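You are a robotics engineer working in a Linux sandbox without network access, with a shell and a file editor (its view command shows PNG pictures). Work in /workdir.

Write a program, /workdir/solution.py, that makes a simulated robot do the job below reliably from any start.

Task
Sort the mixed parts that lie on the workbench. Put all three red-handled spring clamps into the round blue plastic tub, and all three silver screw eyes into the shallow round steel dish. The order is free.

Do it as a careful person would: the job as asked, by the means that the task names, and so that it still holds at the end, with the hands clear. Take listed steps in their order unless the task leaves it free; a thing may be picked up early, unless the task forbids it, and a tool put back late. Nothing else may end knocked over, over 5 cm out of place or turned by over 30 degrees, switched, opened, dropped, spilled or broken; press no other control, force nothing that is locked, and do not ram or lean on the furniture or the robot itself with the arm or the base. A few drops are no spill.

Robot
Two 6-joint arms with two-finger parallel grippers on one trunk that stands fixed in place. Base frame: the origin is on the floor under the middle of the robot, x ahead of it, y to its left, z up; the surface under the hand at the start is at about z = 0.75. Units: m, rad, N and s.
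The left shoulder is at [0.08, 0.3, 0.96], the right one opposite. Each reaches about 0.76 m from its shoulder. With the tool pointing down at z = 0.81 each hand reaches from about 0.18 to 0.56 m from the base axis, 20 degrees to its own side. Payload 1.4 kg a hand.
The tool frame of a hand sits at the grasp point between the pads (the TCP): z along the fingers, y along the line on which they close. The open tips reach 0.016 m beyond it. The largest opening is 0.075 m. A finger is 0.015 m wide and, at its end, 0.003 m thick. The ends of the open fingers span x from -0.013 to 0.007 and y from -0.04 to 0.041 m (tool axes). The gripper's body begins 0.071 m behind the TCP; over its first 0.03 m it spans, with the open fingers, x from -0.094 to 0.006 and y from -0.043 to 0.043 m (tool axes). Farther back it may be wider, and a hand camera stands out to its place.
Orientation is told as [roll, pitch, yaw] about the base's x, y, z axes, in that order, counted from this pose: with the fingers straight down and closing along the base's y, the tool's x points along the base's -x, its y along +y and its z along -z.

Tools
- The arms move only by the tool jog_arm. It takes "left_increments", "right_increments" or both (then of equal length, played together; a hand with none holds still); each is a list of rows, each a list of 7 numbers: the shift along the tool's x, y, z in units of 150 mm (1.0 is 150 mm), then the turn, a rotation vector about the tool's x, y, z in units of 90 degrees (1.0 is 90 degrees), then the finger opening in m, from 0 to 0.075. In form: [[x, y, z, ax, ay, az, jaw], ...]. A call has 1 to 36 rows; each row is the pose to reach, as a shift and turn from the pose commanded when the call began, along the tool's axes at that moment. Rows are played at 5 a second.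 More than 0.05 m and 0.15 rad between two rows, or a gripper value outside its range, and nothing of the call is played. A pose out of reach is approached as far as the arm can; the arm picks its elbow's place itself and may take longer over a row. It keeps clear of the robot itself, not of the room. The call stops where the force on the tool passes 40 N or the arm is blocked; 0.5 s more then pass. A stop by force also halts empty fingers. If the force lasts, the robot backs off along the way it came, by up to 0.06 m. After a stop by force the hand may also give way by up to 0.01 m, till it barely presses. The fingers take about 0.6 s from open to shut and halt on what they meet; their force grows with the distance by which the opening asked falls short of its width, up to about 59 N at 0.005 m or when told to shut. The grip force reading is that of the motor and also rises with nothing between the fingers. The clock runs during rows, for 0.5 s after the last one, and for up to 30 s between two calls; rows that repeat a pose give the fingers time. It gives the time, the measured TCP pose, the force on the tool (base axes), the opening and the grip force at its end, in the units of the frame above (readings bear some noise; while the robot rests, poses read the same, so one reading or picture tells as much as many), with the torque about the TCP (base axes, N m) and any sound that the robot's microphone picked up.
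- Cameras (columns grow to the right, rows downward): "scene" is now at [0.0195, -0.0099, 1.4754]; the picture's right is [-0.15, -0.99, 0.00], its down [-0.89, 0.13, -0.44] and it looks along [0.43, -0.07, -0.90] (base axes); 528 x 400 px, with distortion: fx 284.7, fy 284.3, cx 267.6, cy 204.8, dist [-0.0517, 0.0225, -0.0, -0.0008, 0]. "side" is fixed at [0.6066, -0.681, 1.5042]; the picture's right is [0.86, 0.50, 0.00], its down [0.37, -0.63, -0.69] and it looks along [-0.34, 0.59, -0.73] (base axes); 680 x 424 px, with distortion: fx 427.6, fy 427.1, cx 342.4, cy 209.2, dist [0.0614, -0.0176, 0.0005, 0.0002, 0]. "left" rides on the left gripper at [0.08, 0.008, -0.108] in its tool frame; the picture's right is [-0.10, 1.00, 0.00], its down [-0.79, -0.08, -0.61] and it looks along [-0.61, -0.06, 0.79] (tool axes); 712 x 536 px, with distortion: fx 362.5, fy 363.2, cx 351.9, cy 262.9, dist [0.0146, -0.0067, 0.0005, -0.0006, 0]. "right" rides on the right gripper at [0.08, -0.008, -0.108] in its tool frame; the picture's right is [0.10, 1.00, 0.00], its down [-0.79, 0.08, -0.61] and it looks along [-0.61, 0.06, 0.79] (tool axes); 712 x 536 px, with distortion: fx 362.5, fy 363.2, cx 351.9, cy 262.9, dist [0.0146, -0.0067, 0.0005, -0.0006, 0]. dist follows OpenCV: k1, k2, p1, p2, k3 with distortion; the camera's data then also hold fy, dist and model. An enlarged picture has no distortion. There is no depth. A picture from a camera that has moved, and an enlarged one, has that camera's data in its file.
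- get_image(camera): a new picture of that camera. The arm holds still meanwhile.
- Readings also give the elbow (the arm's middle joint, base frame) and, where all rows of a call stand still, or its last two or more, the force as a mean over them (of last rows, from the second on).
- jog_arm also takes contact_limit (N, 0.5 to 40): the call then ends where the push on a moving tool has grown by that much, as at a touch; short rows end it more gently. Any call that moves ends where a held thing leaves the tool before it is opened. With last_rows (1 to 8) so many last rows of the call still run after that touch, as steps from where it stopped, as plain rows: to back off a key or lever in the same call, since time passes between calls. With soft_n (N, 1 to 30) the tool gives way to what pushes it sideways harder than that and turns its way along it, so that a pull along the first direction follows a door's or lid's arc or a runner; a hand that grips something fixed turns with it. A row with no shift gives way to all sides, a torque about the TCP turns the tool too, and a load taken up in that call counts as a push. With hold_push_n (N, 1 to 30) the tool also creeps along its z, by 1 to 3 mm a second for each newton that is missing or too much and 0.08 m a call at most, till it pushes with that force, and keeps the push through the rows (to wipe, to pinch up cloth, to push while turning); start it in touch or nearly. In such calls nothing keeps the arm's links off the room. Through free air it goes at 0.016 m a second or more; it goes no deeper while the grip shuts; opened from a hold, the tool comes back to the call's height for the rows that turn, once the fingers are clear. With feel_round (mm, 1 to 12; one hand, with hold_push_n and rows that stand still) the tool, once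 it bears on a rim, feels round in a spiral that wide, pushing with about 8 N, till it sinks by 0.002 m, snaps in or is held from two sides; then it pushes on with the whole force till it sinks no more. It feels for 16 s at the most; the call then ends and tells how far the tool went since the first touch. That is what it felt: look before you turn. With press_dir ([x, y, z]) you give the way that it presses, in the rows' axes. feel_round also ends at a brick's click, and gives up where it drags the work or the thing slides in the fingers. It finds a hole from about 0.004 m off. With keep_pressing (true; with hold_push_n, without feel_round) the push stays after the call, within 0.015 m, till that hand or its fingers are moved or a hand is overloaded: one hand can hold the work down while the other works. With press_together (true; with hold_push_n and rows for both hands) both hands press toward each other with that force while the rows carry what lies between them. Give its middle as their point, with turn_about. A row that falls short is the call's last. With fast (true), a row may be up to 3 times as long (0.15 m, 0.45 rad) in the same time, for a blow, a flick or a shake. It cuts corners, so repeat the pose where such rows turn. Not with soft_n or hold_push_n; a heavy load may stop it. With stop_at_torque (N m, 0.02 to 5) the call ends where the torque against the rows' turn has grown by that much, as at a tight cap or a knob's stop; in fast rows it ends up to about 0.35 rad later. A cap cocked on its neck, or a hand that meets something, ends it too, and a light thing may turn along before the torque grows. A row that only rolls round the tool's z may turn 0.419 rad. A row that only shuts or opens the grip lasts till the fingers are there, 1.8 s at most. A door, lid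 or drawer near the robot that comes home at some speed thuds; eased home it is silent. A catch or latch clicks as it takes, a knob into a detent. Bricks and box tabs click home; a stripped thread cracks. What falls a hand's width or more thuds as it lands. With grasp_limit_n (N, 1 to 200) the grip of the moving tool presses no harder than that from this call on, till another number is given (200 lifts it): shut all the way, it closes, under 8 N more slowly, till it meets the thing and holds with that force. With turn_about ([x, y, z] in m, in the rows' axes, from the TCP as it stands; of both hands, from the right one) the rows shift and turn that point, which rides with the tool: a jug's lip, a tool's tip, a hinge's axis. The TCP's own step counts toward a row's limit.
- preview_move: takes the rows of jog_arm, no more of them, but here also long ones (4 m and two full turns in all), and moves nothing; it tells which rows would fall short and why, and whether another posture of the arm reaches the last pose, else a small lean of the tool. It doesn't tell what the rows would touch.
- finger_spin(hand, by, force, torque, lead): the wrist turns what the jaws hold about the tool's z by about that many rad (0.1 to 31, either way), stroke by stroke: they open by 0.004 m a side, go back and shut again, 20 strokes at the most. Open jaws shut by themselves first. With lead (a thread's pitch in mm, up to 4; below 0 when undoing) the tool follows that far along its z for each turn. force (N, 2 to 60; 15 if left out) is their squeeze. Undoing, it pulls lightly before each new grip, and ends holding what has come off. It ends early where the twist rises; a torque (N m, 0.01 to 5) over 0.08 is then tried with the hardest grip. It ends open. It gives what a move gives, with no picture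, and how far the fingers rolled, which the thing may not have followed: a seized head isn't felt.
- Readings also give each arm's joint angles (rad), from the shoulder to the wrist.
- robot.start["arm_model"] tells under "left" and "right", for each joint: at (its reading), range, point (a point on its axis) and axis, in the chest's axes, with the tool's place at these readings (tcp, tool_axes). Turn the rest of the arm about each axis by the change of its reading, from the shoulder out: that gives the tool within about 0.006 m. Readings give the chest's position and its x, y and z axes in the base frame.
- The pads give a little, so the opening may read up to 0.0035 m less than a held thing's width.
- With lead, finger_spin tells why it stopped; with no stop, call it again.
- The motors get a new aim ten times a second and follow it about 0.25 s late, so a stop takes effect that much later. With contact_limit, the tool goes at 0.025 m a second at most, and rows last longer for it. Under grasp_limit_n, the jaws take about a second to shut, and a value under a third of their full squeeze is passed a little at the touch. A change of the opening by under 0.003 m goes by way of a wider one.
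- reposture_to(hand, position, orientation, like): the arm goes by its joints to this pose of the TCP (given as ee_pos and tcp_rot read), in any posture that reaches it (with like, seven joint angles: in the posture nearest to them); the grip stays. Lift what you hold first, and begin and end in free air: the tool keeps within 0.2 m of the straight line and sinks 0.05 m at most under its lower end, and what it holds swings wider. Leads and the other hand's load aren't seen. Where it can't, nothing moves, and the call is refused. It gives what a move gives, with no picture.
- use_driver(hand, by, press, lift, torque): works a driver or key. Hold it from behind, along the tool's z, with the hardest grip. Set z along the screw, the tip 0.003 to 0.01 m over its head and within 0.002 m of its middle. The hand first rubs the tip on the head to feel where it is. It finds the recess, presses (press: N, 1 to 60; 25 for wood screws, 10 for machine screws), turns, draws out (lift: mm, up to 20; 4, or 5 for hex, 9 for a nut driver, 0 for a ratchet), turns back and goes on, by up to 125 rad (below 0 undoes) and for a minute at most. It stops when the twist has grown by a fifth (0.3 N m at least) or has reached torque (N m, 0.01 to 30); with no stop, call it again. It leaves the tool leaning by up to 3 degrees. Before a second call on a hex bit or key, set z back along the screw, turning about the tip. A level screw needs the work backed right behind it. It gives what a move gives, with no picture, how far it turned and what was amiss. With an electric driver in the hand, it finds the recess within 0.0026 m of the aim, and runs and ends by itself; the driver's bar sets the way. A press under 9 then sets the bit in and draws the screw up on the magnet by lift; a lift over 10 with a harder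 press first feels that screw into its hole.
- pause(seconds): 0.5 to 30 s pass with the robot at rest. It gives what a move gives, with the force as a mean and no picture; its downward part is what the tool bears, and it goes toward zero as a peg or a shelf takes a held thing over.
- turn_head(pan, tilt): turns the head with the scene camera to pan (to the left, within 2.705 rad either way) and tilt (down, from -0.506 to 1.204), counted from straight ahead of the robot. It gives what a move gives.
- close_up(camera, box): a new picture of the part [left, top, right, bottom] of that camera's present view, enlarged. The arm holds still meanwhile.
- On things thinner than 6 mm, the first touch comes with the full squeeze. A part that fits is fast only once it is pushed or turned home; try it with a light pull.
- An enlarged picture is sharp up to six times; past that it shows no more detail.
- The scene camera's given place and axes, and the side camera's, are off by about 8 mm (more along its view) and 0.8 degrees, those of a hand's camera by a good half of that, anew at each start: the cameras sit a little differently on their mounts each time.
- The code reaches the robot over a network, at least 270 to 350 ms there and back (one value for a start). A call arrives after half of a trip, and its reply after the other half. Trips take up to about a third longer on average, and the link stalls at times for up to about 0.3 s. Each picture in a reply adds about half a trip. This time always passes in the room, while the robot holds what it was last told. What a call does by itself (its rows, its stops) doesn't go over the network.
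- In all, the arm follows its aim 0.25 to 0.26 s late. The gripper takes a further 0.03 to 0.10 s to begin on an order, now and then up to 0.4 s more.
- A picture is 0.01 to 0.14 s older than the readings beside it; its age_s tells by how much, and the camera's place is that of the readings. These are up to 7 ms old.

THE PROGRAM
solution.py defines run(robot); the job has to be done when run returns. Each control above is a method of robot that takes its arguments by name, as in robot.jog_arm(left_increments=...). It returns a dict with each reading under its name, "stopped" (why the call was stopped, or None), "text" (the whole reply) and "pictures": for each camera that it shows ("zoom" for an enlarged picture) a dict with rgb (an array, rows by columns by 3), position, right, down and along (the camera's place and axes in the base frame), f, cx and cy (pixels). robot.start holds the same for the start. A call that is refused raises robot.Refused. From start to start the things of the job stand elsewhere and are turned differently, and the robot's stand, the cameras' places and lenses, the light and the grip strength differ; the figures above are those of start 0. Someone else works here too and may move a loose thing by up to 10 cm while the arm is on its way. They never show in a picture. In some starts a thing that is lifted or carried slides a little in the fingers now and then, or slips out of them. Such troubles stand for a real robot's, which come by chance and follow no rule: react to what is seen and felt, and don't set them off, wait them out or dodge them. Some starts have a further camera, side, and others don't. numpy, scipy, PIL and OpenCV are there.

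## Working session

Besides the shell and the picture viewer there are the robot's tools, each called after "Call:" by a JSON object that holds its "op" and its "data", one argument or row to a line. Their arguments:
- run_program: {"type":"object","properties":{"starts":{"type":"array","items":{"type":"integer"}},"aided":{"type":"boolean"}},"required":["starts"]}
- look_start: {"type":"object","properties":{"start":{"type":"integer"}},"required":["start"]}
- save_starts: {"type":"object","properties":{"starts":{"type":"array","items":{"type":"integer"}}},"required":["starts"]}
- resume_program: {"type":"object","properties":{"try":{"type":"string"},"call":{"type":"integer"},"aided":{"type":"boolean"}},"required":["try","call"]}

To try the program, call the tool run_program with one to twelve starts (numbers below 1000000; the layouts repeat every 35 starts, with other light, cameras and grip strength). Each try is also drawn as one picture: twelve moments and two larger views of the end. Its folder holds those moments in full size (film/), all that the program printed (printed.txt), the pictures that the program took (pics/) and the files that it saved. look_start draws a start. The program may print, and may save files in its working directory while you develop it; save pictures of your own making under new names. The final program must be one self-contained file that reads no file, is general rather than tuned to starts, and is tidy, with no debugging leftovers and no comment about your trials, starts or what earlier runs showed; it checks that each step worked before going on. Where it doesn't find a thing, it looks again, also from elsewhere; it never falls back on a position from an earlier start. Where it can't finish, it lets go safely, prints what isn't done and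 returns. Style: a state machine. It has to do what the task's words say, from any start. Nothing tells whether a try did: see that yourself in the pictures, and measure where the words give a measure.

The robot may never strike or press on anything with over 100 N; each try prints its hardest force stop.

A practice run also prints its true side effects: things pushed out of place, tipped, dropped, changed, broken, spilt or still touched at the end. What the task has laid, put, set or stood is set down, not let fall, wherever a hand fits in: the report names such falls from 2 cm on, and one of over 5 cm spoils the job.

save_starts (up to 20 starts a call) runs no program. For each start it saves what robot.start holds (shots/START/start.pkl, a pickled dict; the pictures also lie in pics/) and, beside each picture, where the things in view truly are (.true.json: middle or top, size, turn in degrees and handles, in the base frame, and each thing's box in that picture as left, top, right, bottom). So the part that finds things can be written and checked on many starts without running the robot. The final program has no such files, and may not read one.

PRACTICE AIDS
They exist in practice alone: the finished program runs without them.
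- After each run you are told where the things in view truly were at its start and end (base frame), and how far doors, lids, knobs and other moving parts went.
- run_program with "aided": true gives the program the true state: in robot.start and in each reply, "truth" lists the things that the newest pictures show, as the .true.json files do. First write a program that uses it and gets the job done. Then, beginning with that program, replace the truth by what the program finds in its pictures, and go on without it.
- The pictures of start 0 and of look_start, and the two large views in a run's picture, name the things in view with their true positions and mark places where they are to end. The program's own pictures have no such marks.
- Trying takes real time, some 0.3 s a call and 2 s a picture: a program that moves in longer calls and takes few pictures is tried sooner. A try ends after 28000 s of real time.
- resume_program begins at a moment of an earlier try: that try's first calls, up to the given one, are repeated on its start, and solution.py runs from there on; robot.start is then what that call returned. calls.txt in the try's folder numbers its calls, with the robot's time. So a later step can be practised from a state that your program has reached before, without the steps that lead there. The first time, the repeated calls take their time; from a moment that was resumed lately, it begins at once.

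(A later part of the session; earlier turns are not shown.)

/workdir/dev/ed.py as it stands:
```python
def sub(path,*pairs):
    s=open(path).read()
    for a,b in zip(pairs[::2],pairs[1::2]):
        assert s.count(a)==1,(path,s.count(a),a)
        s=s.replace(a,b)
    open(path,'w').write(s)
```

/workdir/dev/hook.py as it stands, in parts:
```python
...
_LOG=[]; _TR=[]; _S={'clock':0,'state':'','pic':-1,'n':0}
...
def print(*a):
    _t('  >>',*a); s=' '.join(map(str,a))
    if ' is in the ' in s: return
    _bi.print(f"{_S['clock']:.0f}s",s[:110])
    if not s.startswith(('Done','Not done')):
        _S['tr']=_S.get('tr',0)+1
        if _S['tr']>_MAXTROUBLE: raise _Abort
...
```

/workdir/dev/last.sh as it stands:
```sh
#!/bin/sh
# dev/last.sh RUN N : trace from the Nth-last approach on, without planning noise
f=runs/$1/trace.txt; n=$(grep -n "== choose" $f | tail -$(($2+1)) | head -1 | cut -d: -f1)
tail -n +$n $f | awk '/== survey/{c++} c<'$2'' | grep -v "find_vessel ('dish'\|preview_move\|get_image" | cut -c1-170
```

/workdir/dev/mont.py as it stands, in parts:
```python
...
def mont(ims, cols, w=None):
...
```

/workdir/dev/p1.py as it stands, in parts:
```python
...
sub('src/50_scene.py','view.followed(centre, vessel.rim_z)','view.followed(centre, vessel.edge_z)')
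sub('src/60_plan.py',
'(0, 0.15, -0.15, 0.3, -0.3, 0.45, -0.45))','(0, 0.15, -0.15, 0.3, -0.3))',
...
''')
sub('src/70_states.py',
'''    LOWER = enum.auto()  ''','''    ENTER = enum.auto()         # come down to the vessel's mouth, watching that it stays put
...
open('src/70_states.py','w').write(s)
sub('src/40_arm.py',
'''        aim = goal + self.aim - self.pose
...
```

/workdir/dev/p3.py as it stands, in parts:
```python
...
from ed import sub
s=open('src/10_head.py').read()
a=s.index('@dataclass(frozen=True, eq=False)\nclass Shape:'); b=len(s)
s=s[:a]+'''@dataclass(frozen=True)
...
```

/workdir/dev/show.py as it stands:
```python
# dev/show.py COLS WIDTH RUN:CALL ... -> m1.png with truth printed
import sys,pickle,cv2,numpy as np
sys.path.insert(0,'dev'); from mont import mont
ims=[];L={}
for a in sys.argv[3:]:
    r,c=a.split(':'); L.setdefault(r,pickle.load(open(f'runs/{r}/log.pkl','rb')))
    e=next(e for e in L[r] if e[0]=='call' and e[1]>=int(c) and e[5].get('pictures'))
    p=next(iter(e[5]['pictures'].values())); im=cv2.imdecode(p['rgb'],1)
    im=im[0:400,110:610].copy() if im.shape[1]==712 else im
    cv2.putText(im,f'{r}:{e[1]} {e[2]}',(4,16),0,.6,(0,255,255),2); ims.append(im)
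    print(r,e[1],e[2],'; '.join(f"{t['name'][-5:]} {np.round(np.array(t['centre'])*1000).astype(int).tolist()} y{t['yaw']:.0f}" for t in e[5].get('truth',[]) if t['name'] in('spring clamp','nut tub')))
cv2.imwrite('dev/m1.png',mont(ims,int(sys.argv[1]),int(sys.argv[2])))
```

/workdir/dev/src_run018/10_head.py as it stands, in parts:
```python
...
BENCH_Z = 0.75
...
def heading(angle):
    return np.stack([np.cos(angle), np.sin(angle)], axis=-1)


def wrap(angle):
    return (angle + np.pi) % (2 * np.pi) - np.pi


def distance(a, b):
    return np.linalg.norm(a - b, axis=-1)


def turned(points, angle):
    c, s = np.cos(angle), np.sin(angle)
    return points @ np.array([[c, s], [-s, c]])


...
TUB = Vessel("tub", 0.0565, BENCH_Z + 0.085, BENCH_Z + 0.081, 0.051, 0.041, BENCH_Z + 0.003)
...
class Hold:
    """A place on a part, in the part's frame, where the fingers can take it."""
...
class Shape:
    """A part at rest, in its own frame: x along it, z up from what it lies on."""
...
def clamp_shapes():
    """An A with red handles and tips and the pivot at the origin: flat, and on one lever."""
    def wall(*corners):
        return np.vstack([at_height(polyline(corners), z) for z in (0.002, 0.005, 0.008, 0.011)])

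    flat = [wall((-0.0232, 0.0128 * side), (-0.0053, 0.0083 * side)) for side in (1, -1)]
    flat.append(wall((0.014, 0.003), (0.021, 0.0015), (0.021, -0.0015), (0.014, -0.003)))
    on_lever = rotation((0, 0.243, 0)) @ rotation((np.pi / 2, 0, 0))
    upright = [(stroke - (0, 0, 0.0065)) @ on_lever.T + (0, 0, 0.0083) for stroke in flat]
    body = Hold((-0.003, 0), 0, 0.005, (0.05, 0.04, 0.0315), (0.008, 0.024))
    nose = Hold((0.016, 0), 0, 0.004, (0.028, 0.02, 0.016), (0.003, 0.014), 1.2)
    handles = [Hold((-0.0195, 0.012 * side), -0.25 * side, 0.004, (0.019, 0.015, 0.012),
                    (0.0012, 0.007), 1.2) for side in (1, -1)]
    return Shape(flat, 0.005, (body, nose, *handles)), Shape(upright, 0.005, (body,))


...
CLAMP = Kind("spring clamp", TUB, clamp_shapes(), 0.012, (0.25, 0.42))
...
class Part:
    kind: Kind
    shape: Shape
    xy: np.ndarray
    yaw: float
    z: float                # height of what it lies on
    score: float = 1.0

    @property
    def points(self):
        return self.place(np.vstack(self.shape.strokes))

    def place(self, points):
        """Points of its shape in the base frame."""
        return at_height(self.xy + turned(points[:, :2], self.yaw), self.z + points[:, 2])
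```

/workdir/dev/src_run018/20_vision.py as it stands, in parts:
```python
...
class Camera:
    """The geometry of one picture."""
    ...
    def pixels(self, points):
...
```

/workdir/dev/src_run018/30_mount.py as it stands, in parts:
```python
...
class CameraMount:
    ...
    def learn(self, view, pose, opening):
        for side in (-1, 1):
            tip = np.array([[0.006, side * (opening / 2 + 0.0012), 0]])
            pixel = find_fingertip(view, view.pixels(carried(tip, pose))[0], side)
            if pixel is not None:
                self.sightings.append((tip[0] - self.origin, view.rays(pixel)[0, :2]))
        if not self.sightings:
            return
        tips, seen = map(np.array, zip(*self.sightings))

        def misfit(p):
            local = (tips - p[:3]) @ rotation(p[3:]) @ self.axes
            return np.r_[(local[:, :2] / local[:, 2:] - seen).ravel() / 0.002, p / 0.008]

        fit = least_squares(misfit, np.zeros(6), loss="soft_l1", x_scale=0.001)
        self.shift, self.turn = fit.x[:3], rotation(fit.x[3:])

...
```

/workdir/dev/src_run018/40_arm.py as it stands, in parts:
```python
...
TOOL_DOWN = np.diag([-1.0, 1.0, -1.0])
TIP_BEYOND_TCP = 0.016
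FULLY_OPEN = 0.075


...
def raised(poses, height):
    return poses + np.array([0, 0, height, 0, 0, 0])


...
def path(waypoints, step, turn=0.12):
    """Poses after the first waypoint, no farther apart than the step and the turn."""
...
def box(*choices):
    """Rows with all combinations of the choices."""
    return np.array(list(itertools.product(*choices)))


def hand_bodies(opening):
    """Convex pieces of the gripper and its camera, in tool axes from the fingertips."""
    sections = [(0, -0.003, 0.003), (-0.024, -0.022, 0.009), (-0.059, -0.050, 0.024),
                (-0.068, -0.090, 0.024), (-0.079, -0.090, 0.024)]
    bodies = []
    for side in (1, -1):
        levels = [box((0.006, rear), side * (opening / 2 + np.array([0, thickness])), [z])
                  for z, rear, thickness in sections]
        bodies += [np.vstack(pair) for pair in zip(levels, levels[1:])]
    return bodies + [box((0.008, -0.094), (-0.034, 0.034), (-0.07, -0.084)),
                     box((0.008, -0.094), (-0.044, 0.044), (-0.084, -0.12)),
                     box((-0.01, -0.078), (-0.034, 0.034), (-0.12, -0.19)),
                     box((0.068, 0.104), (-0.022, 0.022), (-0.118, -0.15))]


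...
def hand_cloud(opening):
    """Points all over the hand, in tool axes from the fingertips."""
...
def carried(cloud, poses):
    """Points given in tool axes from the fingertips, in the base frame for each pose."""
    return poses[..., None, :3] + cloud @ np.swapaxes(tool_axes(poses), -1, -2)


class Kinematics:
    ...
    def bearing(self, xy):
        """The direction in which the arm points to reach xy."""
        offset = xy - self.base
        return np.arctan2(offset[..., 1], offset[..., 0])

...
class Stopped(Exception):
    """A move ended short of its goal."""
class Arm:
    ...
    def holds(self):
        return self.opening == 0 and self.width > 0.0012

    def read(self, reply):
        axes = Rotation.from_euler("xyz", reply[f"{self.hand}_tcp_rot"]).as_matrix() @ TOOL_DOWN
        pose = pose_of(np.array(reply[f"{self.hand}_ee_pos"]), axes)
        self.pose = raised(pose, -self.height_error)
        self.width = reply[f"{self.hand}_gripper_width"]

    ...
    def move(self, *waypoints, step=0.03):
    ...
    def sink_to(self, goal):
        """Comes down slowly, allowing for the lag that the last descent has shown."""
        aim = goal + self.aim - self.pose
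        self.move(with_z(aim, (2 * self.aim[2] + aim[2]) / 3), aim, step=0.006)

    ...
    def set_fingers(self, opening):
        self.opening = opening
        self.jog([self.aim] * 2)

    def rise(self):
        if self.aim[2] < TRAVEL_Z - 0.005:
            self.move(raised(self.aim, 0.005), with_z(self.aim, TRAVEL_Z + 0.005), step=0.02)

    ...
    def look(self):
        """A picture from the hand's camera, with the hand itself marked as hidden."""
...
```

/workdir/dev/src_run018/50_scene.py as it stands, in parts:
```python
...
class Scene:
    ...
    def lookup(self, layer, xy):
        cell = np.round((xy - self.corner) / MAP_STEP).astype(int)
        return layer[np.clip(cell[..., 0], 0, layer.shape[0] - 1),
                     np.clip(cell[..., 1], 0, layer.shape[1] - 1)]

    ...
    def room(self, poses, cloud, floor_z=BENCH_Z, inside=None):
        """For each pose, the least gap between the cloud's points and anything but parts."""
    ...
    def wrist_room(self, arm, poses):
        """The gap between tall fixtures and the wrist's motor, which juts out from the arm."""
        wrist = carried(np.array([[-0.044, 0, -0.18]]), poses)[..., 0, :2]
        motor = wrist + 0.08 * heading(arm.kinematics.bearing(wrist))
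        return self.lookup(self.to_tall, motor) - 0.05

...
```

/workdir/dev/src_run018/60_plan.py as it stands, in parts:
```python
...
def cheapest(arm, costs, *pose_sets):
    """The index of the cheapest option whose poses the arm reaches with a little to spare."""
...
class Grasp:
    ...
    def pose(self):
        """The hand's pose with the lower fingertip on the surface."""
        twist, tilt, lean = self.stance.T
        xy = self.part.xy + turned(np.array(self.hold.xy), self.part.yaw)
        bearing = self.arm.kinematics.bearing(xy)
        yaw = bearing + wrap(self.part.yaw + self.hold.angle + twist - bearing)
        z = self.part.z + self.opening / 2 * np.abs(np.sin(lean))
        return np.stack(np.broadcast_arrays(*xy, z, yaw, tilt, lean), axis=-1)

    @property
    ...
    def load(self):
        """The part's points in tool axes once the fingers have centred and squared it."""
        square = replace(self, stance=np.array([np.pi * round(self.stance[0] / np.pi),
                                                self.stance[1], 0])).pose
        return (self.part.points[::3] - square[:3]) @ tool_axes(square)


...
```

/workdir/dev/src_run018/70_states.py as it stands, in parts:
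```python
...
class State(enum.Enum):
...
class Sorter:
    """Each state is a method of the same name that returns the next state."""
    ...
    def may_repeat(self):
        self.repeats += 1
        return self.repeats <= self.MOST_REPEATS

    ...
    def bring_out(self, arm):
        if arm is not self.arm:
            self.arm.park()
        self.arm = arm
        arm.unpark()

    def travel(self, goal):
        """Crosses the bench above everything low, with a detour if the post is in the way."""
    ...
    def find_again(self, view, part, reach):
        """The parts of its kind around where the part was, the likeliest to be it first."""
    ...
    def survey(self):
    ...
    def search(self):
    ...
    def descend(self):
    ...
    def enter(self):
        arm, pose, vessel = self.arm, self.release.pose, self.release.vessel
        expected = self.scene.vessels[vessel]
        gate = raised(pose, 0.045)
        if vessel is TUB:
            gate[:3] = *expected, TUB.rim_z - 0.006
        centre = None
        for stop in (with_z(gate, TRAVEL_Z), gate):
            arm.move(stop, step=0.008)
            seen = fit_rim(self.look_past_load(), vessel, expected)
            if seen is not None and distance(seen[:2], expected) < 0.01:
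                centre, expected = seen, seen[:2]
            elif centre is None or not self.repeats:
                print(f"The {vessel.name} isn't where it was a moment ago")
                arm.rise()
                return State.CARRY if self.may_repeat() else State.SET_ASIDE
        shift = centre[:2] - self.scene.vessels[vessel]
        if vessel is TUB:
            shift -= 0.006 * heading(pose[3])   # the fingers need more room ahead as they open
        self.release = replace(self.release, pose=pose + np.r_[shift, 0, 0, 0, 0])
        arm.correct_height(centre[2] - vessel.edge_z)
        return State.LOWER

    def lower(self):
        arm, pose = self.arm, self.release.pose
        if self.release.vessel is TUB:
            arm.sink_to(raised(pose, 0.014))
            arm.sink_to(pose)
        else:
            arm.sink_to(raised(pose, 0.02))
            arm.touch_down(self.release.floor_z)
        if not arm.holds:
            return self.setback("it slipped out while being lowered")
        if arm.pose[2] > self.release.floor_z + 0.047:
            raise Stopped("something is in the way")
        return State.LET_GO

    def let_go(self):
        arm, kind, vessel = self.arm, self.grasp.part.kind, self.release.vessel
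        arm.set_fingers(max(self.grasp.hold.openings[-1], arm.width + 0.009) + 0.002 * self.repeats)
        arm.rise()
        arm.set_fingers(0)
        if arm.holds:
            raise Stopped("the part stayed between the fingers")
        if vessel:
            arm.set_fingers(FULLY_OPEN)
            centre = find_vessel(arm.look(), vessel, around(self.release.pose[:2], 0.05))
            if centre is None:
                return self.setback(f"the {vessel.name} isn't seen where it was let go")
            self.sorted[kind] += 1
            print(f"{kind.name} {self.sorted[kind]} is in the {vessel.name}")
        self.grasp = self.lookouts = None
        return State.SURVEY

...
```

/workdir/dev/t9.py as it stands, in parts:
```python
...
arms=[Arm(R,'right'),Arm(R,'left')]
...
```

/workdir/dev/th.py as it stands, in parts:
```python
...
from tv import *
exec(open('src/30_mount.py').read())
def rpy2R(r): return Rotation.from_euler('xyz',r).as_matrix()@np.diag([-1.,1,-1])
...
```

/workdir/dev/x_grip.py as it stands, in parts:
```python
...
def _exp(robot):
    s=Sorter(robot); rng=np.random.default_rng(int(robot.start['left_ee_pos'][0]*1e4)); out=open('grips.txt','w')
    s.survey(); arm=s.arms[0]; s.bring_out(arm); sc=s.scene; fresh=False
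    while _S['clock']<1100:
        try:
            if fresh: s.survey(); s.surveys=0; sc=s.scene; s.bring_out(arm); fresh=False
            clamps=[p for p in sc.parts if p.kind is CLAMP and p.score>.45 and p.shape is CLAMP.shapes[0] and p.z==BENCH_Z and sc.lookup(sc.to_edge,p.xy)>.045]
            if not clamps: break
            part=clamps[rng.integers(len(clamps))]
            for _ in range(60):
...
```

View /workdir/dev/m1.png

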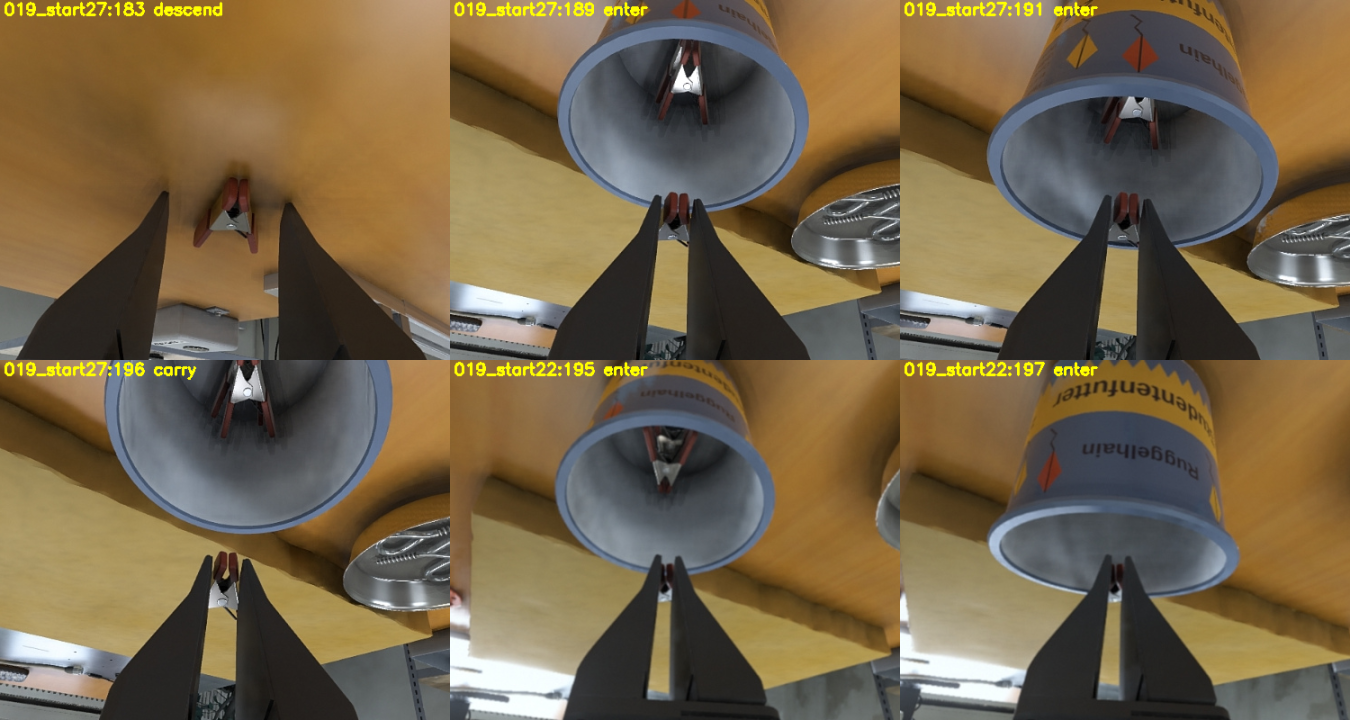

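```bash
cd /workdir
cat > dev/inhand.py <<'E'
import sys,re,pickle,glob,numpy as np
def rot(p,a): c,s=np.cos(a),np.sin(a); return np.array([c*p[0]-s*p[1],s*p[0]+c*p[1]])
rows=[]
for d in sorted(sum((glob.glob(f'runs/{r}_*') for r in sys.argv[1:]),[])):
    try: T=open(d+'/trace.txt').read().split('\n'); L=pickle.load(open(d+'/log.pkl','rb'))
    except Exception: continue
    part=g=None
    for i,l in enumerate(T):
        m=re.search(r'track_part (clamp|w eye)U?\[(\S+) (\S+)\]y(\S+) s(\S+)',l)
        if m: part=(m[1],np.array([float(m[2]),float(m[3])]),float(m[4]),float(m[5]))
        m=re.search(r"plan_grasp .*'(h\d)'",l)
        if m: hold=m[1]
        m=re.match(r'== grip .*pose \[(\S+) (\S+) (\S+)\]/(\S+) (\S+) (\S+)',l)
        if m and part and part[0]=='clamp':
            p=np.array(list(map(float,m.groups()))); rel=rot(p[:2]-part[1],-part[2]); tw=(p[3]-part[2]+np.pi)%(2*np.pi)-np.pi
            A=abs(tw)>np.pi/2; tw=(tw+np.pi/2)%np.pi-np.pi/2
            k=i+1
            while not T[k].startswith('=='): k+=1
            w=[float(re.search(r' w(\S+)',x)[1]) for x in T[i+1:k] if ' jog ' in x]
            g=[d[5:],hold,'A' if A else 'B',p[4],tw,p[5],rel[0],part[3],w[-1] if T[k].startswith('== carry') else -w[-2],None]; rows.append(g)
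        if l.startswith('== enter') and g and g[-1] is None and part[0]=='clamp':
            try:
                j=T[i+1]; p=np.array(list(map(float,re.search(r'\[(\S+) (\S+) (\S+)\]/(\S+)',j).groups())))
                e=L[int(re.search(r'log#(\d+)',T[i+2])[1])]; c=np.array(list(map(float,re.search(r'\] \[(\S+) (\S+) (\S+)\]',T[i+3]).groups())))
                tr=e[5]['truth']; tub=np.array(next(t for t in tr if t['name']=='nut tub')['centre'])*1e3
                cl=max((t for t in tr if t['name']=='spring clamp'),key=lambda t:t['centre'][2])
                if cl['centre'][2]>.84:
                    v=rot(np.array(cl['centre'][:2])*1e3-(p[:2]-c[:2]+tub[:2]),-p[3]); g[-1]=(v[0]-4.5 if g[2]=='A' else -(v[0]+4.5))
            except Exception as ex: pass
rows.sort(key=lambda g:(g[1],g[2],g[3]))
for g in rows: print(f"{g[0]:12}{g[1]} {g[2]} tilt{g[3]:5.2f} tw{g[4]:5.2f} ln{g[5]:5.2f} seen{g[6]:5.1f} s{g[7]:.2f} w{g[8]:5.1f} held",'' if g[9] is None else f'{g[9]:.0f}')
E
python3 dev/inhand.py 013 014 019; echo; sort -k1,1n -k3,3g runs/016_start4/grips.txt | awk '{print $1,$2,$3,"rel",$5,"w",$7,"d",$8}' | paste - - | head -40
```

```text
013_start3  h0 A tilt 0.10 tw 0.01 ln 0.00 seen -2.8 s0.57 w 17.3 held -2
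013_start4  h0 A tilt 0.10 tw 0.01 ln-0.00 seen -7.2 s0.70 w 17.5 held -6
014_start11 h0 A tilt 0.10 tw 0.02 ln-0.00 seen -6.3 s0.69 w 17.4 held -4
014_start12 h0 A tilt 0.10 tw 0.01 ln-0.00 seen -7.0 s0.57 w 18.0 held -6
014_start12 h0 A tilt 0.10 tw 0.00 ln 0.00 seen -3.5 s0.84 w 17.5 held -1
014_start7  h0 A tilt 0.10 tw 0.01 ln 0.00 seen -7.0 s0.72 w 17.3 held -6
014_start7  h0 A tilt 0.10 tw 0.01 ln 0.00 seen -6.4 s0.83 w 17.3 held -4
014_start9  h0 A tilt 0.10 tw-0.01 ln 0.00 seen -4.9 s0.65 w 17.2 held -4
019_start24 h0 A tilt 0.10 tw 0.00 ln-0.00 seen -2.3 s0.67 w 17.3 held -5
019_start24 h0 A tilt 0.10 tw 0.01 ln-0.00 seen -5.7 s0.70 w 17.4 held -8
019_start26 h0 A tilt 0.10 tw 0.00 ln-0.00 seen -4.9 s0.69 w 17.3 held 
019_start27 h0 A tilt 0.10 tw 0.01 ln-0.00 seen -5.9 s0.55 w 17.6 held -5
014_start15 h0 A tilt 0.22 tw-0.00 ln-0.00 seen -5.4 s0.77 w 17.5 held -2
014_start17 h0 A tilt 0.22 tw-0.00 ln 0.15 seen -6.2 s0.38 w 17.5 held -3
014_start18 h0 A tilt 0.22 tw 0.00 ln-0.00 seen -3.7 s0.42 w 17.3 held -2
014_start19 h0 A tilt 0.22 tw 0.00 ln 0.00 seen -6.3 s0.72 w 17.0 held -3
014_start19 h0 A tilt 0.22 tw 0.01 ln 0.00 seen -6.1 s0.71 w 17.2 held -2
019_start27 h0 A tilt 0.22 tw 0.00 ln 0.00 seen -3.3 s0.68 w 17.2 held 3
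014_start12 h0 A tilt 0.34 tw 0.24 ln 0.00 seen -3.6 s0.69 w 17.4 held 3
014_start15 h0 A tilt 0.34 tw-0.00 ln-0.00 seen -4.1 s0.65 w 17.0 held -1
014_start16 h0 A tilt 0.34 tw-0.00 ln 0.00 seen -3.0 s0.43 w 17.1 held -1
014_start18 h0 A tilt 0.34 tw-0.00 ln-0.00 seen -2.6 s0.74 w 18.2 held 4
014_start9  h0 A tilt 0.34 tw 0.00 ln 0.00 seen -4.0 s0.58 w 16.9 held -2
019_start26 h0 A tilt 0.34 tw 0.01 ln 0.00 seen -5.8 s0.46 w 17.2 held -4
019_start27 h0 A tilt 0.46 tw-0.01 ln 0.00 seen -5.2 s0.63 w 13.9 held 13
013_start14 h0 B tilt 0.10 tw-0.01 ln 0.00 seen  0.9 s0.74 w 17.2 held -2
013_start14 h0 B tilt 0.10 tw-0.25 ln 0.15 seen -1.4 s0.65 w 17.9 held -2
013_start2  h0 B tilt 0.10 tw 0.00 ln-0.00 seen -1.0 s0.66 w 17.0 held -5
013_start2  h0 B tilt 0.10 tw-0.01 ln-0.01 seen -0.6 s0.73 w 17.2 held -4
013_start3  h0 B tilt 0.10 tw 0.00 ln 0.01 seen  0.2 s0.75 w 17.2 held -2
013_start4  h0 B tilt 0.10 tw-0.01 ln-0.00 seen -2.0 s0.78 w 15.6 held 8
014_start11 h0 B tilt 0.10 tw 0.02 ln-0.00 seen -0.1 s0.81 w 17.2 held 2
014_start16 h0 B tilt 0.10 tw 0.00 ln 0.00 seen  1.2 s0.67 w 17.6 held -2
014_start16 h0 B tilt 0.10 tw 0.01 ln 0.00 seen -1.3 s0.70 w 17.1 held -3
014_start17 h0 B tilt 0.10 tw 0.01 ln 0.00 seen -1.8 s0.68 w 17.0 held -3
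014_start17 h0 B tilt 0.10 tw 0.00 ln-0.00 seen -0.4 s0.61 w 17.1 held -4
014_start7  h0 B tilt 0.10 tw 0.00 ln-0.00 seen -3.1 s0.68 w 17.1 held -4
014_start9  h0 B tilt 0.10 tw 0.01 ln-0.00 seen -2.2 s0.62 w 17.0 held -3
019_start22 h0 B tilt 0.10 tw 0.00 ln-0.00 seen -2.6 s0.61 w 17.2 held -6
019_start26 h0 B tilt 0.10 tw-0.01 ln 0.00 seen  0.0 s0.57 w 17.0 held -1
013_start4  h0 B tilt 0.22 tw 0.00 ln-0.00 seen -2.9 s0.65 w 17.6 held -8
014_start15 h0 B tilt 0.22 tw-0.01 ln 0.00 seen -2.0 s0.63 w 17.4 held -6
014_start18 h0 B tilt 0.22 tw 0.00 ln-0.00 seen -2.7 s0.48 w 17.4 held -6
014_start8  h0 B tilt 0.22 tw 0.00 ln-0.00 seen  2.0 s0.62 w 16.7 held -2
014_start11 h0 B tilt 0.23 tw-0.01 ln 0.00 seen  0.7 s0.59 w 17.1 held -3
014_start8  h0 B tilt 0.23 tw-0.01 ln 0.00 seen  0.9 s0.60 w 17.2 held -2
013_start3  h0 B tilt 0.34 tw 0.00 ln-0.01 seen -3.5 s0.59 w 17.1 held -10
014_start8  h0 B tilt 0.34 tw 0.00 ln-0.00 seen -2.7 s0.46 w 17.7 held -9
014_start19 h0 B tilt 0.35 tw 0.01 ln 0.01 seen -4.5 s0.38 w 17.3 held -13
013_start2  h0 B tilt 0.46 tw 0.00 ln 0.00 seen -2.0 s0.46 w 17.6 held -14
019_start22 h0 B tilt 0.46 tw-0.01 ln 0.00 seen -0.8 s0.27 w 17.7 held -16
019_start26 h0 B tilt 0.46 tw 0.00 ln-0.00 seen -2.2 s0.41 w 17.1 held -10
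019_start22 h1 A tilt 0.46 tw 0.01 ln 0.15 seen 14.2 s0.54 w  6.2 held 27
019_start24 h2 A tilt-0.10 tw-0.25 ln 0.30 seen-18.9 s0.90 w  2.5 held -20
013_start14 h2 A tilt 0.10 tw-0.24 ln 0.15 seen-24.3 s0.79 w  2.3 held -24

0 0.50 -0.30 rel -8.6 w 0.0 d -69.5	0 -0.50 0.10 rel -4.1 w 17.3 d -7.0
0 -0.00 0.34 rel -1.0 w 17.8 d 2.8	0 -0.00 0.34 rel -4.8 w 17.4 d 1.6
0 -0.25 0.34 rel -8.1 w 17.7 d 3.7	0 -0.26 0.34 rel -2.8 w 17.1 d -0.1
0 0.00 0.34 rel -7.8 w 17.7 d 3.6	0 0.00 0.34 rel -8.2 w 17.8 d 3.5
0 0.25 0.34 rel -8.3 w 17.8 d 1.5	0 0.26 0.34 rel -4.2 w 17.3 d -0.9
0 0.51 0.34 rel -3.1 w 17.5 d -0.8	0 0.52 0.34 rel -2.1 w 17.1 d -0.2
0 -0.24 0.55 rel -7.9 w 18.3 d 8.5	0 -0.24 0.55 rel -9.2 w 18.6 d 10.2
0 -0.24 0.55 rel -9.8 w 18.3 d 8.8	0 -0.24 0.55 rel 1.2 w 18.1 d 9.7
0 -0.28 0.55 rel -0.0 w 18.1 d 4.6	0 -0.44 0.55 rel -7.9 w 18.3 d 14.4
0 -0.50 0.55 rel -6.8 w 2.4 d 2.8	0 -0.51 0.55 rel -5.2 w 2.3 d 2.5
0 -0.51 0.55 rel -4.4 w 18.3 d 13.5	0 -0.51 0.55 rel -5.1 w 18.6 d 11.9
0 0.01 0.55 rel -0.8 w 18.0 d 6.9	0 0.26 0.55 rel -8.6 w 18.2 d 6.0
0 0.30 0.55 rel 0.3 w 18.2 d 1.9	0 0.50 0.55 rel -4.3 w 18.5 d 7.7
0 0.52 0.55 rel -4.7 w 18.0 d 14.0	1 0.25 -0.30 rel -3.5 w 17.9 d 4.7
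1 0.48 -0.30 rel -3.8 w 17.6 d -4.7	1 -0.26 0.10 rel -0.3 w 17.1 d 1.7
1 0.48 0.10 rel -9.9 w 17.3 d -7.5	1 -0.49 0.34 rel -5.5 w 17.2 d -0.4
1 0.49 0.34 rel -3.8 w 19.1 d -4.7	
```

```bash
cd /workdir; rm -f dev/m1.png; cat > dev/over.py <<'E'
# last track before each clamp grip, enlarged with overlay: dev/over.py RUN... (only tilt>=MIN)
import sys,pickle,cv2,numpy as np
sys.path.insert(0,'.'); sys.path.insert(0,'dev'); from mont import mont; import solution as S
ims=[];MIN=float(sys.argv[1])
for r in sys.argv[2:]:
    L=pickle.load(open(f'runs/{r}/log.pkl','rb')); last=None
    for e in L:
        if e[0]=='track_part' and e[4]: last=e
        if e[0]=='call' and e[2]=='grip' and last:
            t,last=last,None; pts=t[4][0][0]
            if np.ptp(pts[:,2])<.005: continue
            c=L[t[1]]; p=dict(next(iter(c[5]['pictures'].values()))); p['rgb']=cv2.imdecode(p['rgb'],1)
            cam=S.Camera(p); cam.origin,cam.axes=t[2],t[3]; tilt=np.arccos(-cam.axes[2,2])-.66
            if tilt<MIN: continue
            uv=cam.pixels(pts); m=uv.mean(0).astype(int); Z=3
            im=cv2.resize(p['rgb'][m[1]-60:m[1]+60,m[0]-75:m[0]+75],None,fx=Z,fy=Z,interpolation=cv2.INTER_CUBIC); im=cv2.convertScaleAbs(im,alpha=1.6)
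            for q,z in zip((uv-m+(75,60)+.5)*Z,pts[:,2]):
                if z<.7525 or z>.7605: cv2.circle(im,tuple(q.astype(int)),1,(0,255,0) if z>.755 else (255,255,0),-1)
            cv2.putText(im,f'{r}:{c[1]} t{tilt:.2f} s{t[4][0][1]:.2f}',(4,16),0,.55,(0,255,255),2); ims.append(im)
cv2.imwrite('dev/m1.png',mont(ims,3))
E
python3 dev/over.py 0.38 013_start2 019_start22 019_start26 019_start27 014_start19; ls dev/m1.png
```

```text
dev/m1.png
```

View /workdir/dev/m1.png

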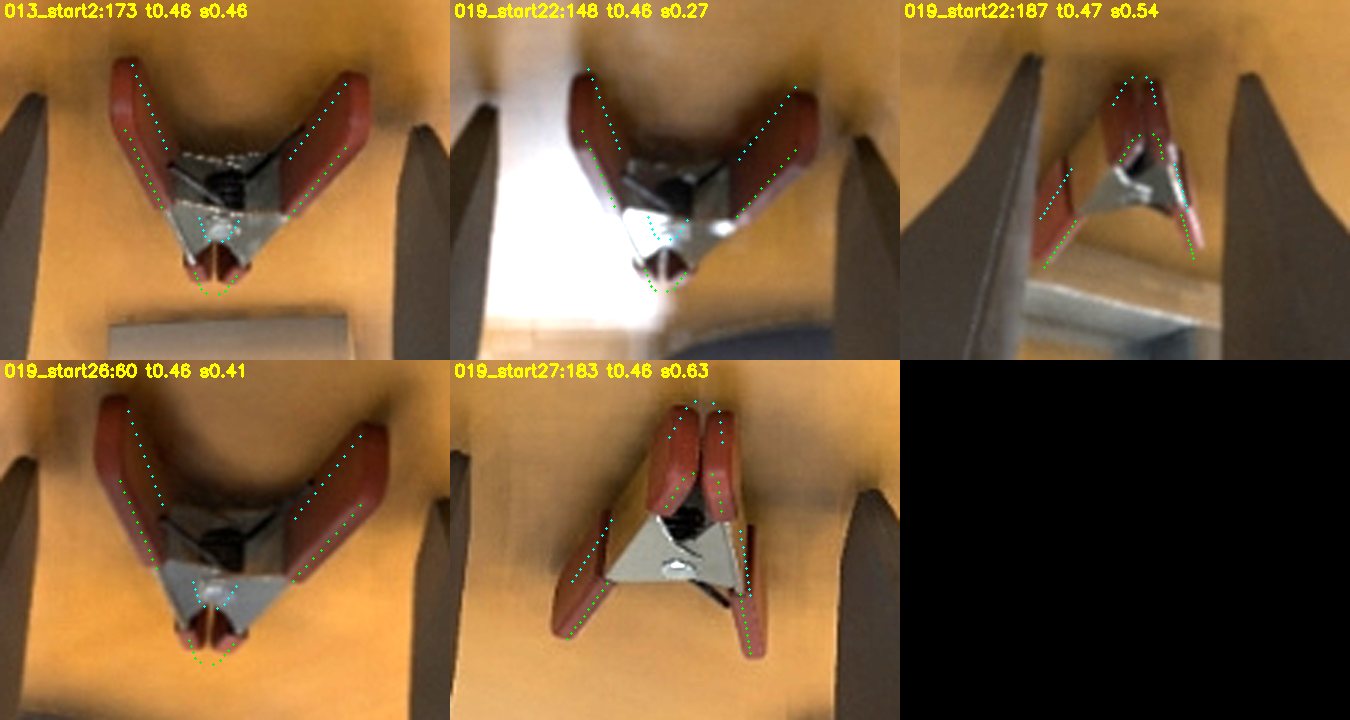

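```bash
cd /workdir; rm -f dev/m1.png; python3 - <<'E'
import sys,pickle,cv2,numpy as np
sys.path.insert(0,'dev'); from mont import mont
ims=[]
for r,c in (('013_start2',173),('019_start22',148),('019_start27',183),('019_start22',187)):
    L=pickle.load(open(f'runs/{r}/log.pkl','rb'))
    es=[e for e in L if e[0]=='call' and e[1]>=c and e[5].get('pictures')][:2]
    for e in es:
        p=next(iter(e[5]['pictures'].values())); im=cv2.imdecode(p['rgb'],1)[160:310,270:440]
        im=cv2.convertScaleAbs(cv2.resize(im,None,fx=2,fy=2,interpolation=cv2.INTER_CUBIC),alpha=1.5)
        for y in range(0,300,40): cv2.line(im,(0,y),(12,y),(0,255,0),1)
        cv2.putText(im,f'{r}:{e[1]}',(14,16),0,.5,(0,255,255),2); ims.append(im)
        h='right' 
        print(r,e[1],[ (np.round(np.array(t['centre'])*1000).tolist(),{k:v for k,v in t.items() if k not in('centre','name','box','boxes')}) for t in e[5]['truth'] if t['name']=='spring clamp'][-1:])
cv2.imwrite('dev/m1.png',mont(ims,4))
E
```

```text
013_start2 173 [([564.0, -173.0, 760.0], {'size': [0.051, 0.017, 0.012], 'yaw': 7.0, 'tilt': 0, 'foot_top_z': [0.754, 0.766]})]
013_start2 177 [([564.0, -173.0, 760.0], {'size': [0.051, 0.017, 0.012], 'yaw': 7.0, 'tilt': 0, 'foot_top_z': [0.754, 0.766]})]
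019_start22 148 [([473.0, -137.0, 760.0], {'size': [0.051, 0.017, 0.012], 'yaw': 20.0, 'tilt': 0, 'foot_top_z': [0.754, 0.766]})]
019_start22 152 [([473.0, -137.0, 760.0], {'size': [0.051, 0.017, 0.012], 'yaw': 20.0, 'tilt': 0, 'foot_top_z': [0.754, 0.766]})]
019_start27 183 [([496.0, -105.0, 760.0], {'size': [0.051, 0.017, 0.012], 'yaw': -154.0, 'tilt': 0, 'foot_top_z': [0.754, 0.766]})]
019_start27 187 [([496.0, -105.0, 760.0], {'size': [0.051, 0.017, 0.012], 'yaw': -154.0, 'tilt': 0, 'foot_top_z': [0.754, 0.766]})]
019_start22 187 [([474.0, -135.0, 760.0], {'size': [0.051, 0.017, 0.012], 'yaw': 20.0, 'tilt': 0, 'foot_top_z': [0.754, 0.766]})]
019_start22 193 [([474.0, -135.0, 760.0], {'size': [0.051, 0.017, 0.012], 'yaw': 20.0, 'tilt': 0, 'foot_top_z': [0.754, 0.766]})]
```

View /workdir/dev/m1.png

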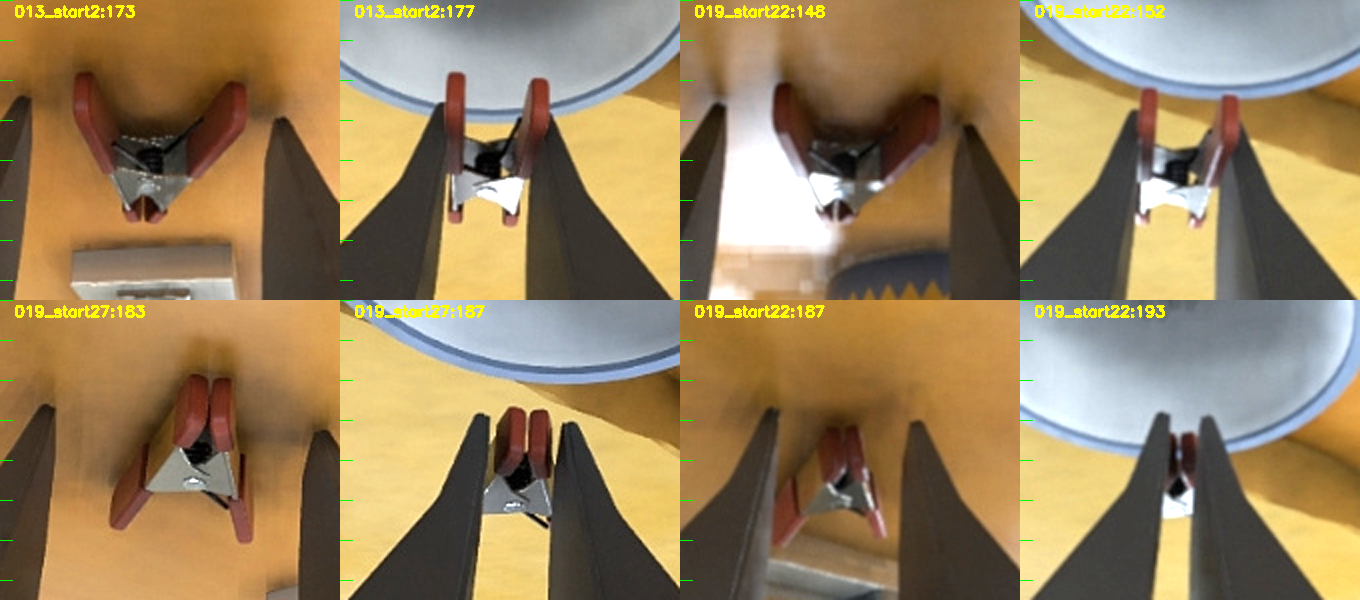

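```bash
cd /workdir; cat > dev/sink.py <<'E'
import sys,re,glob,numpy as np
P=lambda s:np.array(list(map(float,re.search(r'\[(\S+) (\S+) (\S+)\]/(\S+) (\S+) ([-\d.]+)',s).groups())))
out=[]
for d in sorted(sum((glob.glob(f'runs/{r}_*') for r in sys.argv[1:]),[])):
    try: T=open(d+'/trace.txt').read().split('\n')
    except Exception: continue
    for i,l in enumerate(T):
        if 'plan_release' in l and '[' in l: rel=P(l)
        if l.startswith('== lower') and rel[2]>766 and 'fit_rim' in T[i-1]+T[i-4]:
            k=i+1
            while not T[k].startswith('=='): k+=1
            js=[x for x in T[i+1:k] if ' jog ' in x]
            if len(js)<2 or 'hold_push' in js[1]: continue
            pose,aim=P(l),P(l[l.index('aim'):]); herr=float(l.split()[-1]); h=np.array([np.cos(aim[3]),np.sin(aim[3])])
            a,b=P(js[0]),P(js[1])
            out.append([(pose-aim)[:2]@h,(pose-aim)[2],(pose-aim)[4]*100,a[2]-herr-rel[2]-14,(a[4]-rel[4])*100,b[2]-herr-rel[2],(b[4]-rel[4])*100])
            if abs(out[-1][3])>6 or abs(out[-1][5])>6 or abs(out[-1][0])>9: print(d,np.round(out[-1]))
o=np.array(out); print(len(o),'gate fwd,z,tilt% | sink1 z,tilt% | sink2 z,tilt%'); print(np.round(np.percentile(o,[0,5,50,95,100],axis=0),1))
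E
python3 dev/sink.py 013 014 015 019
```

```text
runs/013_start2 [-1.  0.  0.  7.  1. -2.  0.]
runs/013_start4 [ 1. -5. -1.  3.  1.  7.  1.]
runs/019_start22 [16.  7.  7. -9. -4.  0. -1.]
runs/019_start24 [ 3.  7.  1. -0.  0. 12.  1.]
runs/019_start27 [ 6.  6.  1. 16.  6. 24.  7.]
69 gate fwd,z,tilt% | sink1 z,tilt% | sink2 z,tilt%
[[-1.3 -5.  -1.  -8.7 -4.  -2.2 -1. ]
 [-1.  -2.6  0.  -1.8  0.  -1.3  0. ]
 [ 1.3  4.   1.   0.4  0.   0.2  0. ]
 [ 3.   9.   1.   2.8  1.   3.3  0.6]
 [16.5 10.   7.  15.5  6.  23.5  7. ]]
```

```bash
cd /workdir; python3 - <<'E'
import sys; sys.path.insert(0,'dev')
from ed import sub
sub('src/10_head.py',
'''    body = Hold((-0.003, 0), 0, 0.005, (0.05, 0.04, 0.0315), (0.008, 0.024))
''','''    # Behind the pivot the squeeze opens the clamp until its sides are parallel and hold firm.
    body = Hold((-0.005, 0), 0, 0.005, (0.05, 0.04, 0.0315), (0.0148, 0.024))
    edges = replace(body, widths=(0.008, 0.024))
''',
'Shape(upright, 0.005, (body,))','Shape(upright, 0.005, (edges,))')
sub('src/60_plan.py',
'''        """The hand's pose with the lower fingertip on the surface."""
''','''        """The hand's pose with the pads at the hold and the lowest corner on the surface."""
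''',
'''        z = self.part.z + self.opening / 2 * np.abs(np.sin(lean))
        return np.stack(np.broadcast_arrays(*xy, z, yaw, tilt, lean), axis=-1)
''','''        tips_ahead = self.part.kind.height * (np.tan(tilt) - 0.15)
        x, y = (xy + tips_ahead[..., None] * heading(yaw)).T
        z = (self.part.z + self.opening / 2 * np.abs(np.sin(lean))
             + TIP_CORNER * np.sin(np.maximum(tilt, 0)))
        return np.stack([x, y, z, yaw, tilt, lean], axis=-1)
''')
sub('src/40_arm.py',
'''TIP_BEYOND_TCP = 0.016
''','''TIP_BEYOND_TCP = 0.016
TIP_CORNER = 0.006      # the fingers end in a corner that lies this far along the tool's x
''',
'box((0.006, rear), side','box((TIP_CORNER, rear), side',
'''    def read(self, reply):
''','''    @property
    def deflected(self):
        """Whether the hand bears on something, which shows first as a give of the wrist."""
        return abs(self.pose[4] - self.aim[4]) > 0.045

    def read(self, reply):
''')
sub('src/30_mount.py','np.array([[0.006, side','np.array([[TIP_CORNER, side')
sub('src/70_states.py',
'''            gate[:3] = *expected, TUB.rim_z - 0.006
''','''            load = carried(self.grasp.load, pose).mean(0)
            gate[:3] = *(pose[:2] + expected - load[:2]), TUB.rim_z - 0.006
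''',
'''            arm.move(stop, step=0.008)
            seen =''','''            arm.move(stop, step=0.008)
            if stop is gate and arm.deflected:
                raise Stopped(f"the part or the hand met the {vessel.name}")
            seen =''',
'''            arm.sink_to(raised(pose, 0.014))
''','''            arm.sink_to(raised(pose, 0.014))
            if arm.deflected:
                raise Stopped("the part or the hand met the tub")
''',
'''            raise Stopped("the part stayed between the fingers")
''','''            print(f"{kind.name}: it stayed between the fingers")
            return State.CARRY if self.may_repeat() else State.SET_ASIDE
''',
'''        if arm.holds:
            return State.CARRY if self.repeats <= self.MOST_REPEATS else State.SET_ASIDE
''','''        if arm.holds:
            return State.SET_ASIDE      # it may have shifted in the fingers, so it is taken anew
''')
E
cat > dev/x_grip2.py <<'E'

# ==== experiment: grips at all stances (bounded) ====
_MAXTROUBLE=999
def _pivot(t):
    y=np.radians(t['yaw']); return np.array(t['centre'][:2])+turned(np.array([.0045,-.0078]),y),y
def _exp(robot):
    s=Sorter(robot); rng=np.random.default_rng(int(robot.start['left_ee_pos'][0]*1e4)); out=open('grips.txt','w')
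    s.survey(); arm=s.arms[0]; s.bring_out(arm); sc=s.scene; fresh=False
    for _it in range(60):
        if _S['clock']>950: break
        try:
            if fresh: s.survey(); s.surveys=0; sc=s.scene; s.bring_out(arm); fresh=False
            clamps=[p for p in sc.parts if p.kind is CLAMP and p.score>.45 and p.shape is CLAMP.shapes[0] and p.z==BENCH_Z and sc.lookup(sc.to_edge,p.xy)>.045]
            if not clamps: break
            tilt=rng.choice([-.3,-.1,.1,.34,.46,.46,.58,.58]); flip=rng.choice([0,np.pi,np.pi]) if tilt>.2 else rng.choice([0,0,np.pi])
            for k in range(40):
                part=clamps[rng.integers(len(clamps))]
                if k>25: flip=rng.choice([0,np.pi]); tilt=rng.choice([-.1,.1,.34,.46])
                st=np.array([flip+rng.choice([0,0,.25,-.25,.5,-.5]),tilt,0])
                g=Grasp(arm,part,part.shape.holds[0],st,.05); P=np.array([g.pose,g.look])
                if min(sc.room(P,hand_cloud(.05)).min(),sc.wrist_room(arm,P).min())>.02 and cheapest(arm,np.zeros(1),P[:1],P[1:]) is not None and abs(g.pose[3]-arm.kinematics.bearing(part.xy))<1.9: break
            else: continue
            arm.opening=.05; s.travel(g.look); seen=s.find_again(arm.look(),part,.075)
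            if not seen: fresh=True; continue
            sc.parts=[seen[0] if p is part else p for p in sc.parts]; part=seen[0]
            s.grasp=replace(g,part=part); s.repeats=9; s.setbacks=[]
            if s.descend() is not State.GRIP: fresh=True; continue
            p=s.grasp.part; rel=turned(arm.pose[:2]-p.xy,-p.yaw)
            T0=[_pivot(t) for t in _LOG[_S['pic']][5]['truth'] if t['name']=='spring clamp']; t0=min(T0,key=lambda t:distance(t[0],p.xy))
            arm.set_fingers(0)
            w=arm.width; view=arm.look(); T1=[_pivot(t) for t in _LOG[_S['pic']][5]['truth'] if t['name']=='spring clamp']
            t1=min(T1,key=lambda t:distance(t[0],t0[0])) if T1 else (t0[0]+1,0); d=turned(t1[0]-t0[0],-t0[1])
            out.write(f"{'BA'[int(abs(st[0])>2)]} {st[1]:.2f} tw {wrap(arm.pose[3]-p.yaw-np.pi*(abs(st[0])>2)):.2f} rel {rel[0]*1000:.0f} w {w*1000:.1f} d {d[0]*1000:.0f} #{_S['n']}\n"); out.flush()
            if w>.002:
                rows=arm.rows([arm.aim]*5); key=next(iter(rows))
                for r,x in zip(rows[key],(.018,.022,.026,.032,.05)): r[6]=x
                arm.opening=.05; arm.read(robot.jog_arm(**rows))
            else: arm.set_fingers(.05)
            arm.rise()
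            if np.linalg.norm(d)>.025: fresh=True
        except Stopped as e: _bi.print('stopped',e); arm.rise(); fresh=True
_run=_exp
E
dev/build.sh final; cat dev/t9.py | head -30; timeout 550 python3 dev/t9.py 0 3 14 2>&1 | tail -24
```

```text
exec(open('dev/replay.py').read())
L=pickle.load(open('runs/012_start14/log.pkl','rb'))
class R: start=unpack(L[0][1])
arms=[Arm(R,'right'),Arm(R,'left')]
for f in sorted(glob.glob('dev/tops/*.pkl')):
    if len(sys.argv)>1 and f[9:-4] not in sys.argv[1:]: continue
    pic,T=pickle.load(open(f,'rb')); S=Scene(View(pic),{})
    print(f,{v.name:(xy*1000).round().tolist() for v,xy in S.vessels.items()})
    for p in S.parts:
        t=time.time(); o=[]
        for a in arms:
            if distance(p.xy,a.kinematics.base)>.68: continue
            g=plan_grasp(S,a,p,0)
            if g:
                r=plan_into_vessel(S,g,0); c=S.vessels[p.kind.vessel]
                o.append((g.cost+(r.cost if r else 8),f"{a.hand[0]} h{p.shape.holds.index(g.hold) if 0 else [h is g.hold for h in p.shape.holds].index(True)} {g.stance.round(2)} o{g.opening} c{g.cost:.1f} "+(f"rel {turned(r.pose[:2]-c,-r.pose[3])[0]*1000:.0f} z{r.pose[2]*1000:.0f} t{r.pose[4]} c{r.cost:.1f}" if r else 'NOREL')))
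        print('  ',p.kind.name[-3:],(p.xy*1000).round(),f'{p.score:.2f}',min(o)[1] if o else None,f'{time.time()-t:.1f}s')
dev/tops/0.pkl {'tub': [441.0, -144.0], 'dish': [445.0, 112.0]}
   amp [ 349. -315.] 0.69 r h0 [3.14 0.1  0.  ] o0.05 c0.2 rel 12 z772 t0.34 c2.6 2.1s
   amp [ 280. -253.] 0.62 r h0 [ 3.14 -0.1   0.  ] o0.05 c0.4 rel 12 z772 t0.34 c2.7 1.6s
   amp [ 443. -401.] 0.59 r h0 [3.14 0.46 0.  ] o0.05 c0.7 rel 12 z772 t0.34 c2.5 0.4s
   eye [432. 284.] 1.18 l h0 [0.  0.1 0. ] o0.036 c0.2 rel 19 z763 t0.1 c0.0 0.9s
   eye [318. -46.] 1.17 l h0 [3.14 0.1  0.  ] o0.036 c0.1 rel -17 z763 t0.1 c0.0 1.4s
   eye [287. 214.] 1.16 l h0 [0.  0.1 0. ] o0.036 c0.2 rel 19 z763 t0.1 c0.0 1.4s
dev/tops/14.pkl {'tub': [454.0, -143.0], 'dish': [435.0, 101.0]}
   amp [ 452. -243.] 0.75 r h0 [-0.25  0.1   0.15] o0.04 c2.0 rel 12 z772 t0.34 c2.6 1.9s
   amp [ 394. -306.] 0.72 r h0 [0.  0.1 0. ] o0.05 c0.2 rel 12 z772 t0.34 c2.6 0.3s
   amp [419.   3.] 0.43 r h2 [3.14 0.1  0.15] o0.019 c2.7 rel 8 z772 t0.34 c2.5 1.8s
   eye [410. 323.] 1.13 l h0 [3.14 0.1  0.  ] o0.036 c0.1 rel -17 z763 t0.1 c0.0 0.9s
   eye [285.  21.] 1.11 l h0 [ 3.14 -0.1   0.  ] o0.026 c0.7 rel -11 z763 t0.1 c0.1 1.1s
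   eye [353. 242.] 1.10 l h0 [3.14 0.1  0.  ] o0.036 c0.1 rel -17 z763 t0.1 c0.0 3.2s
```

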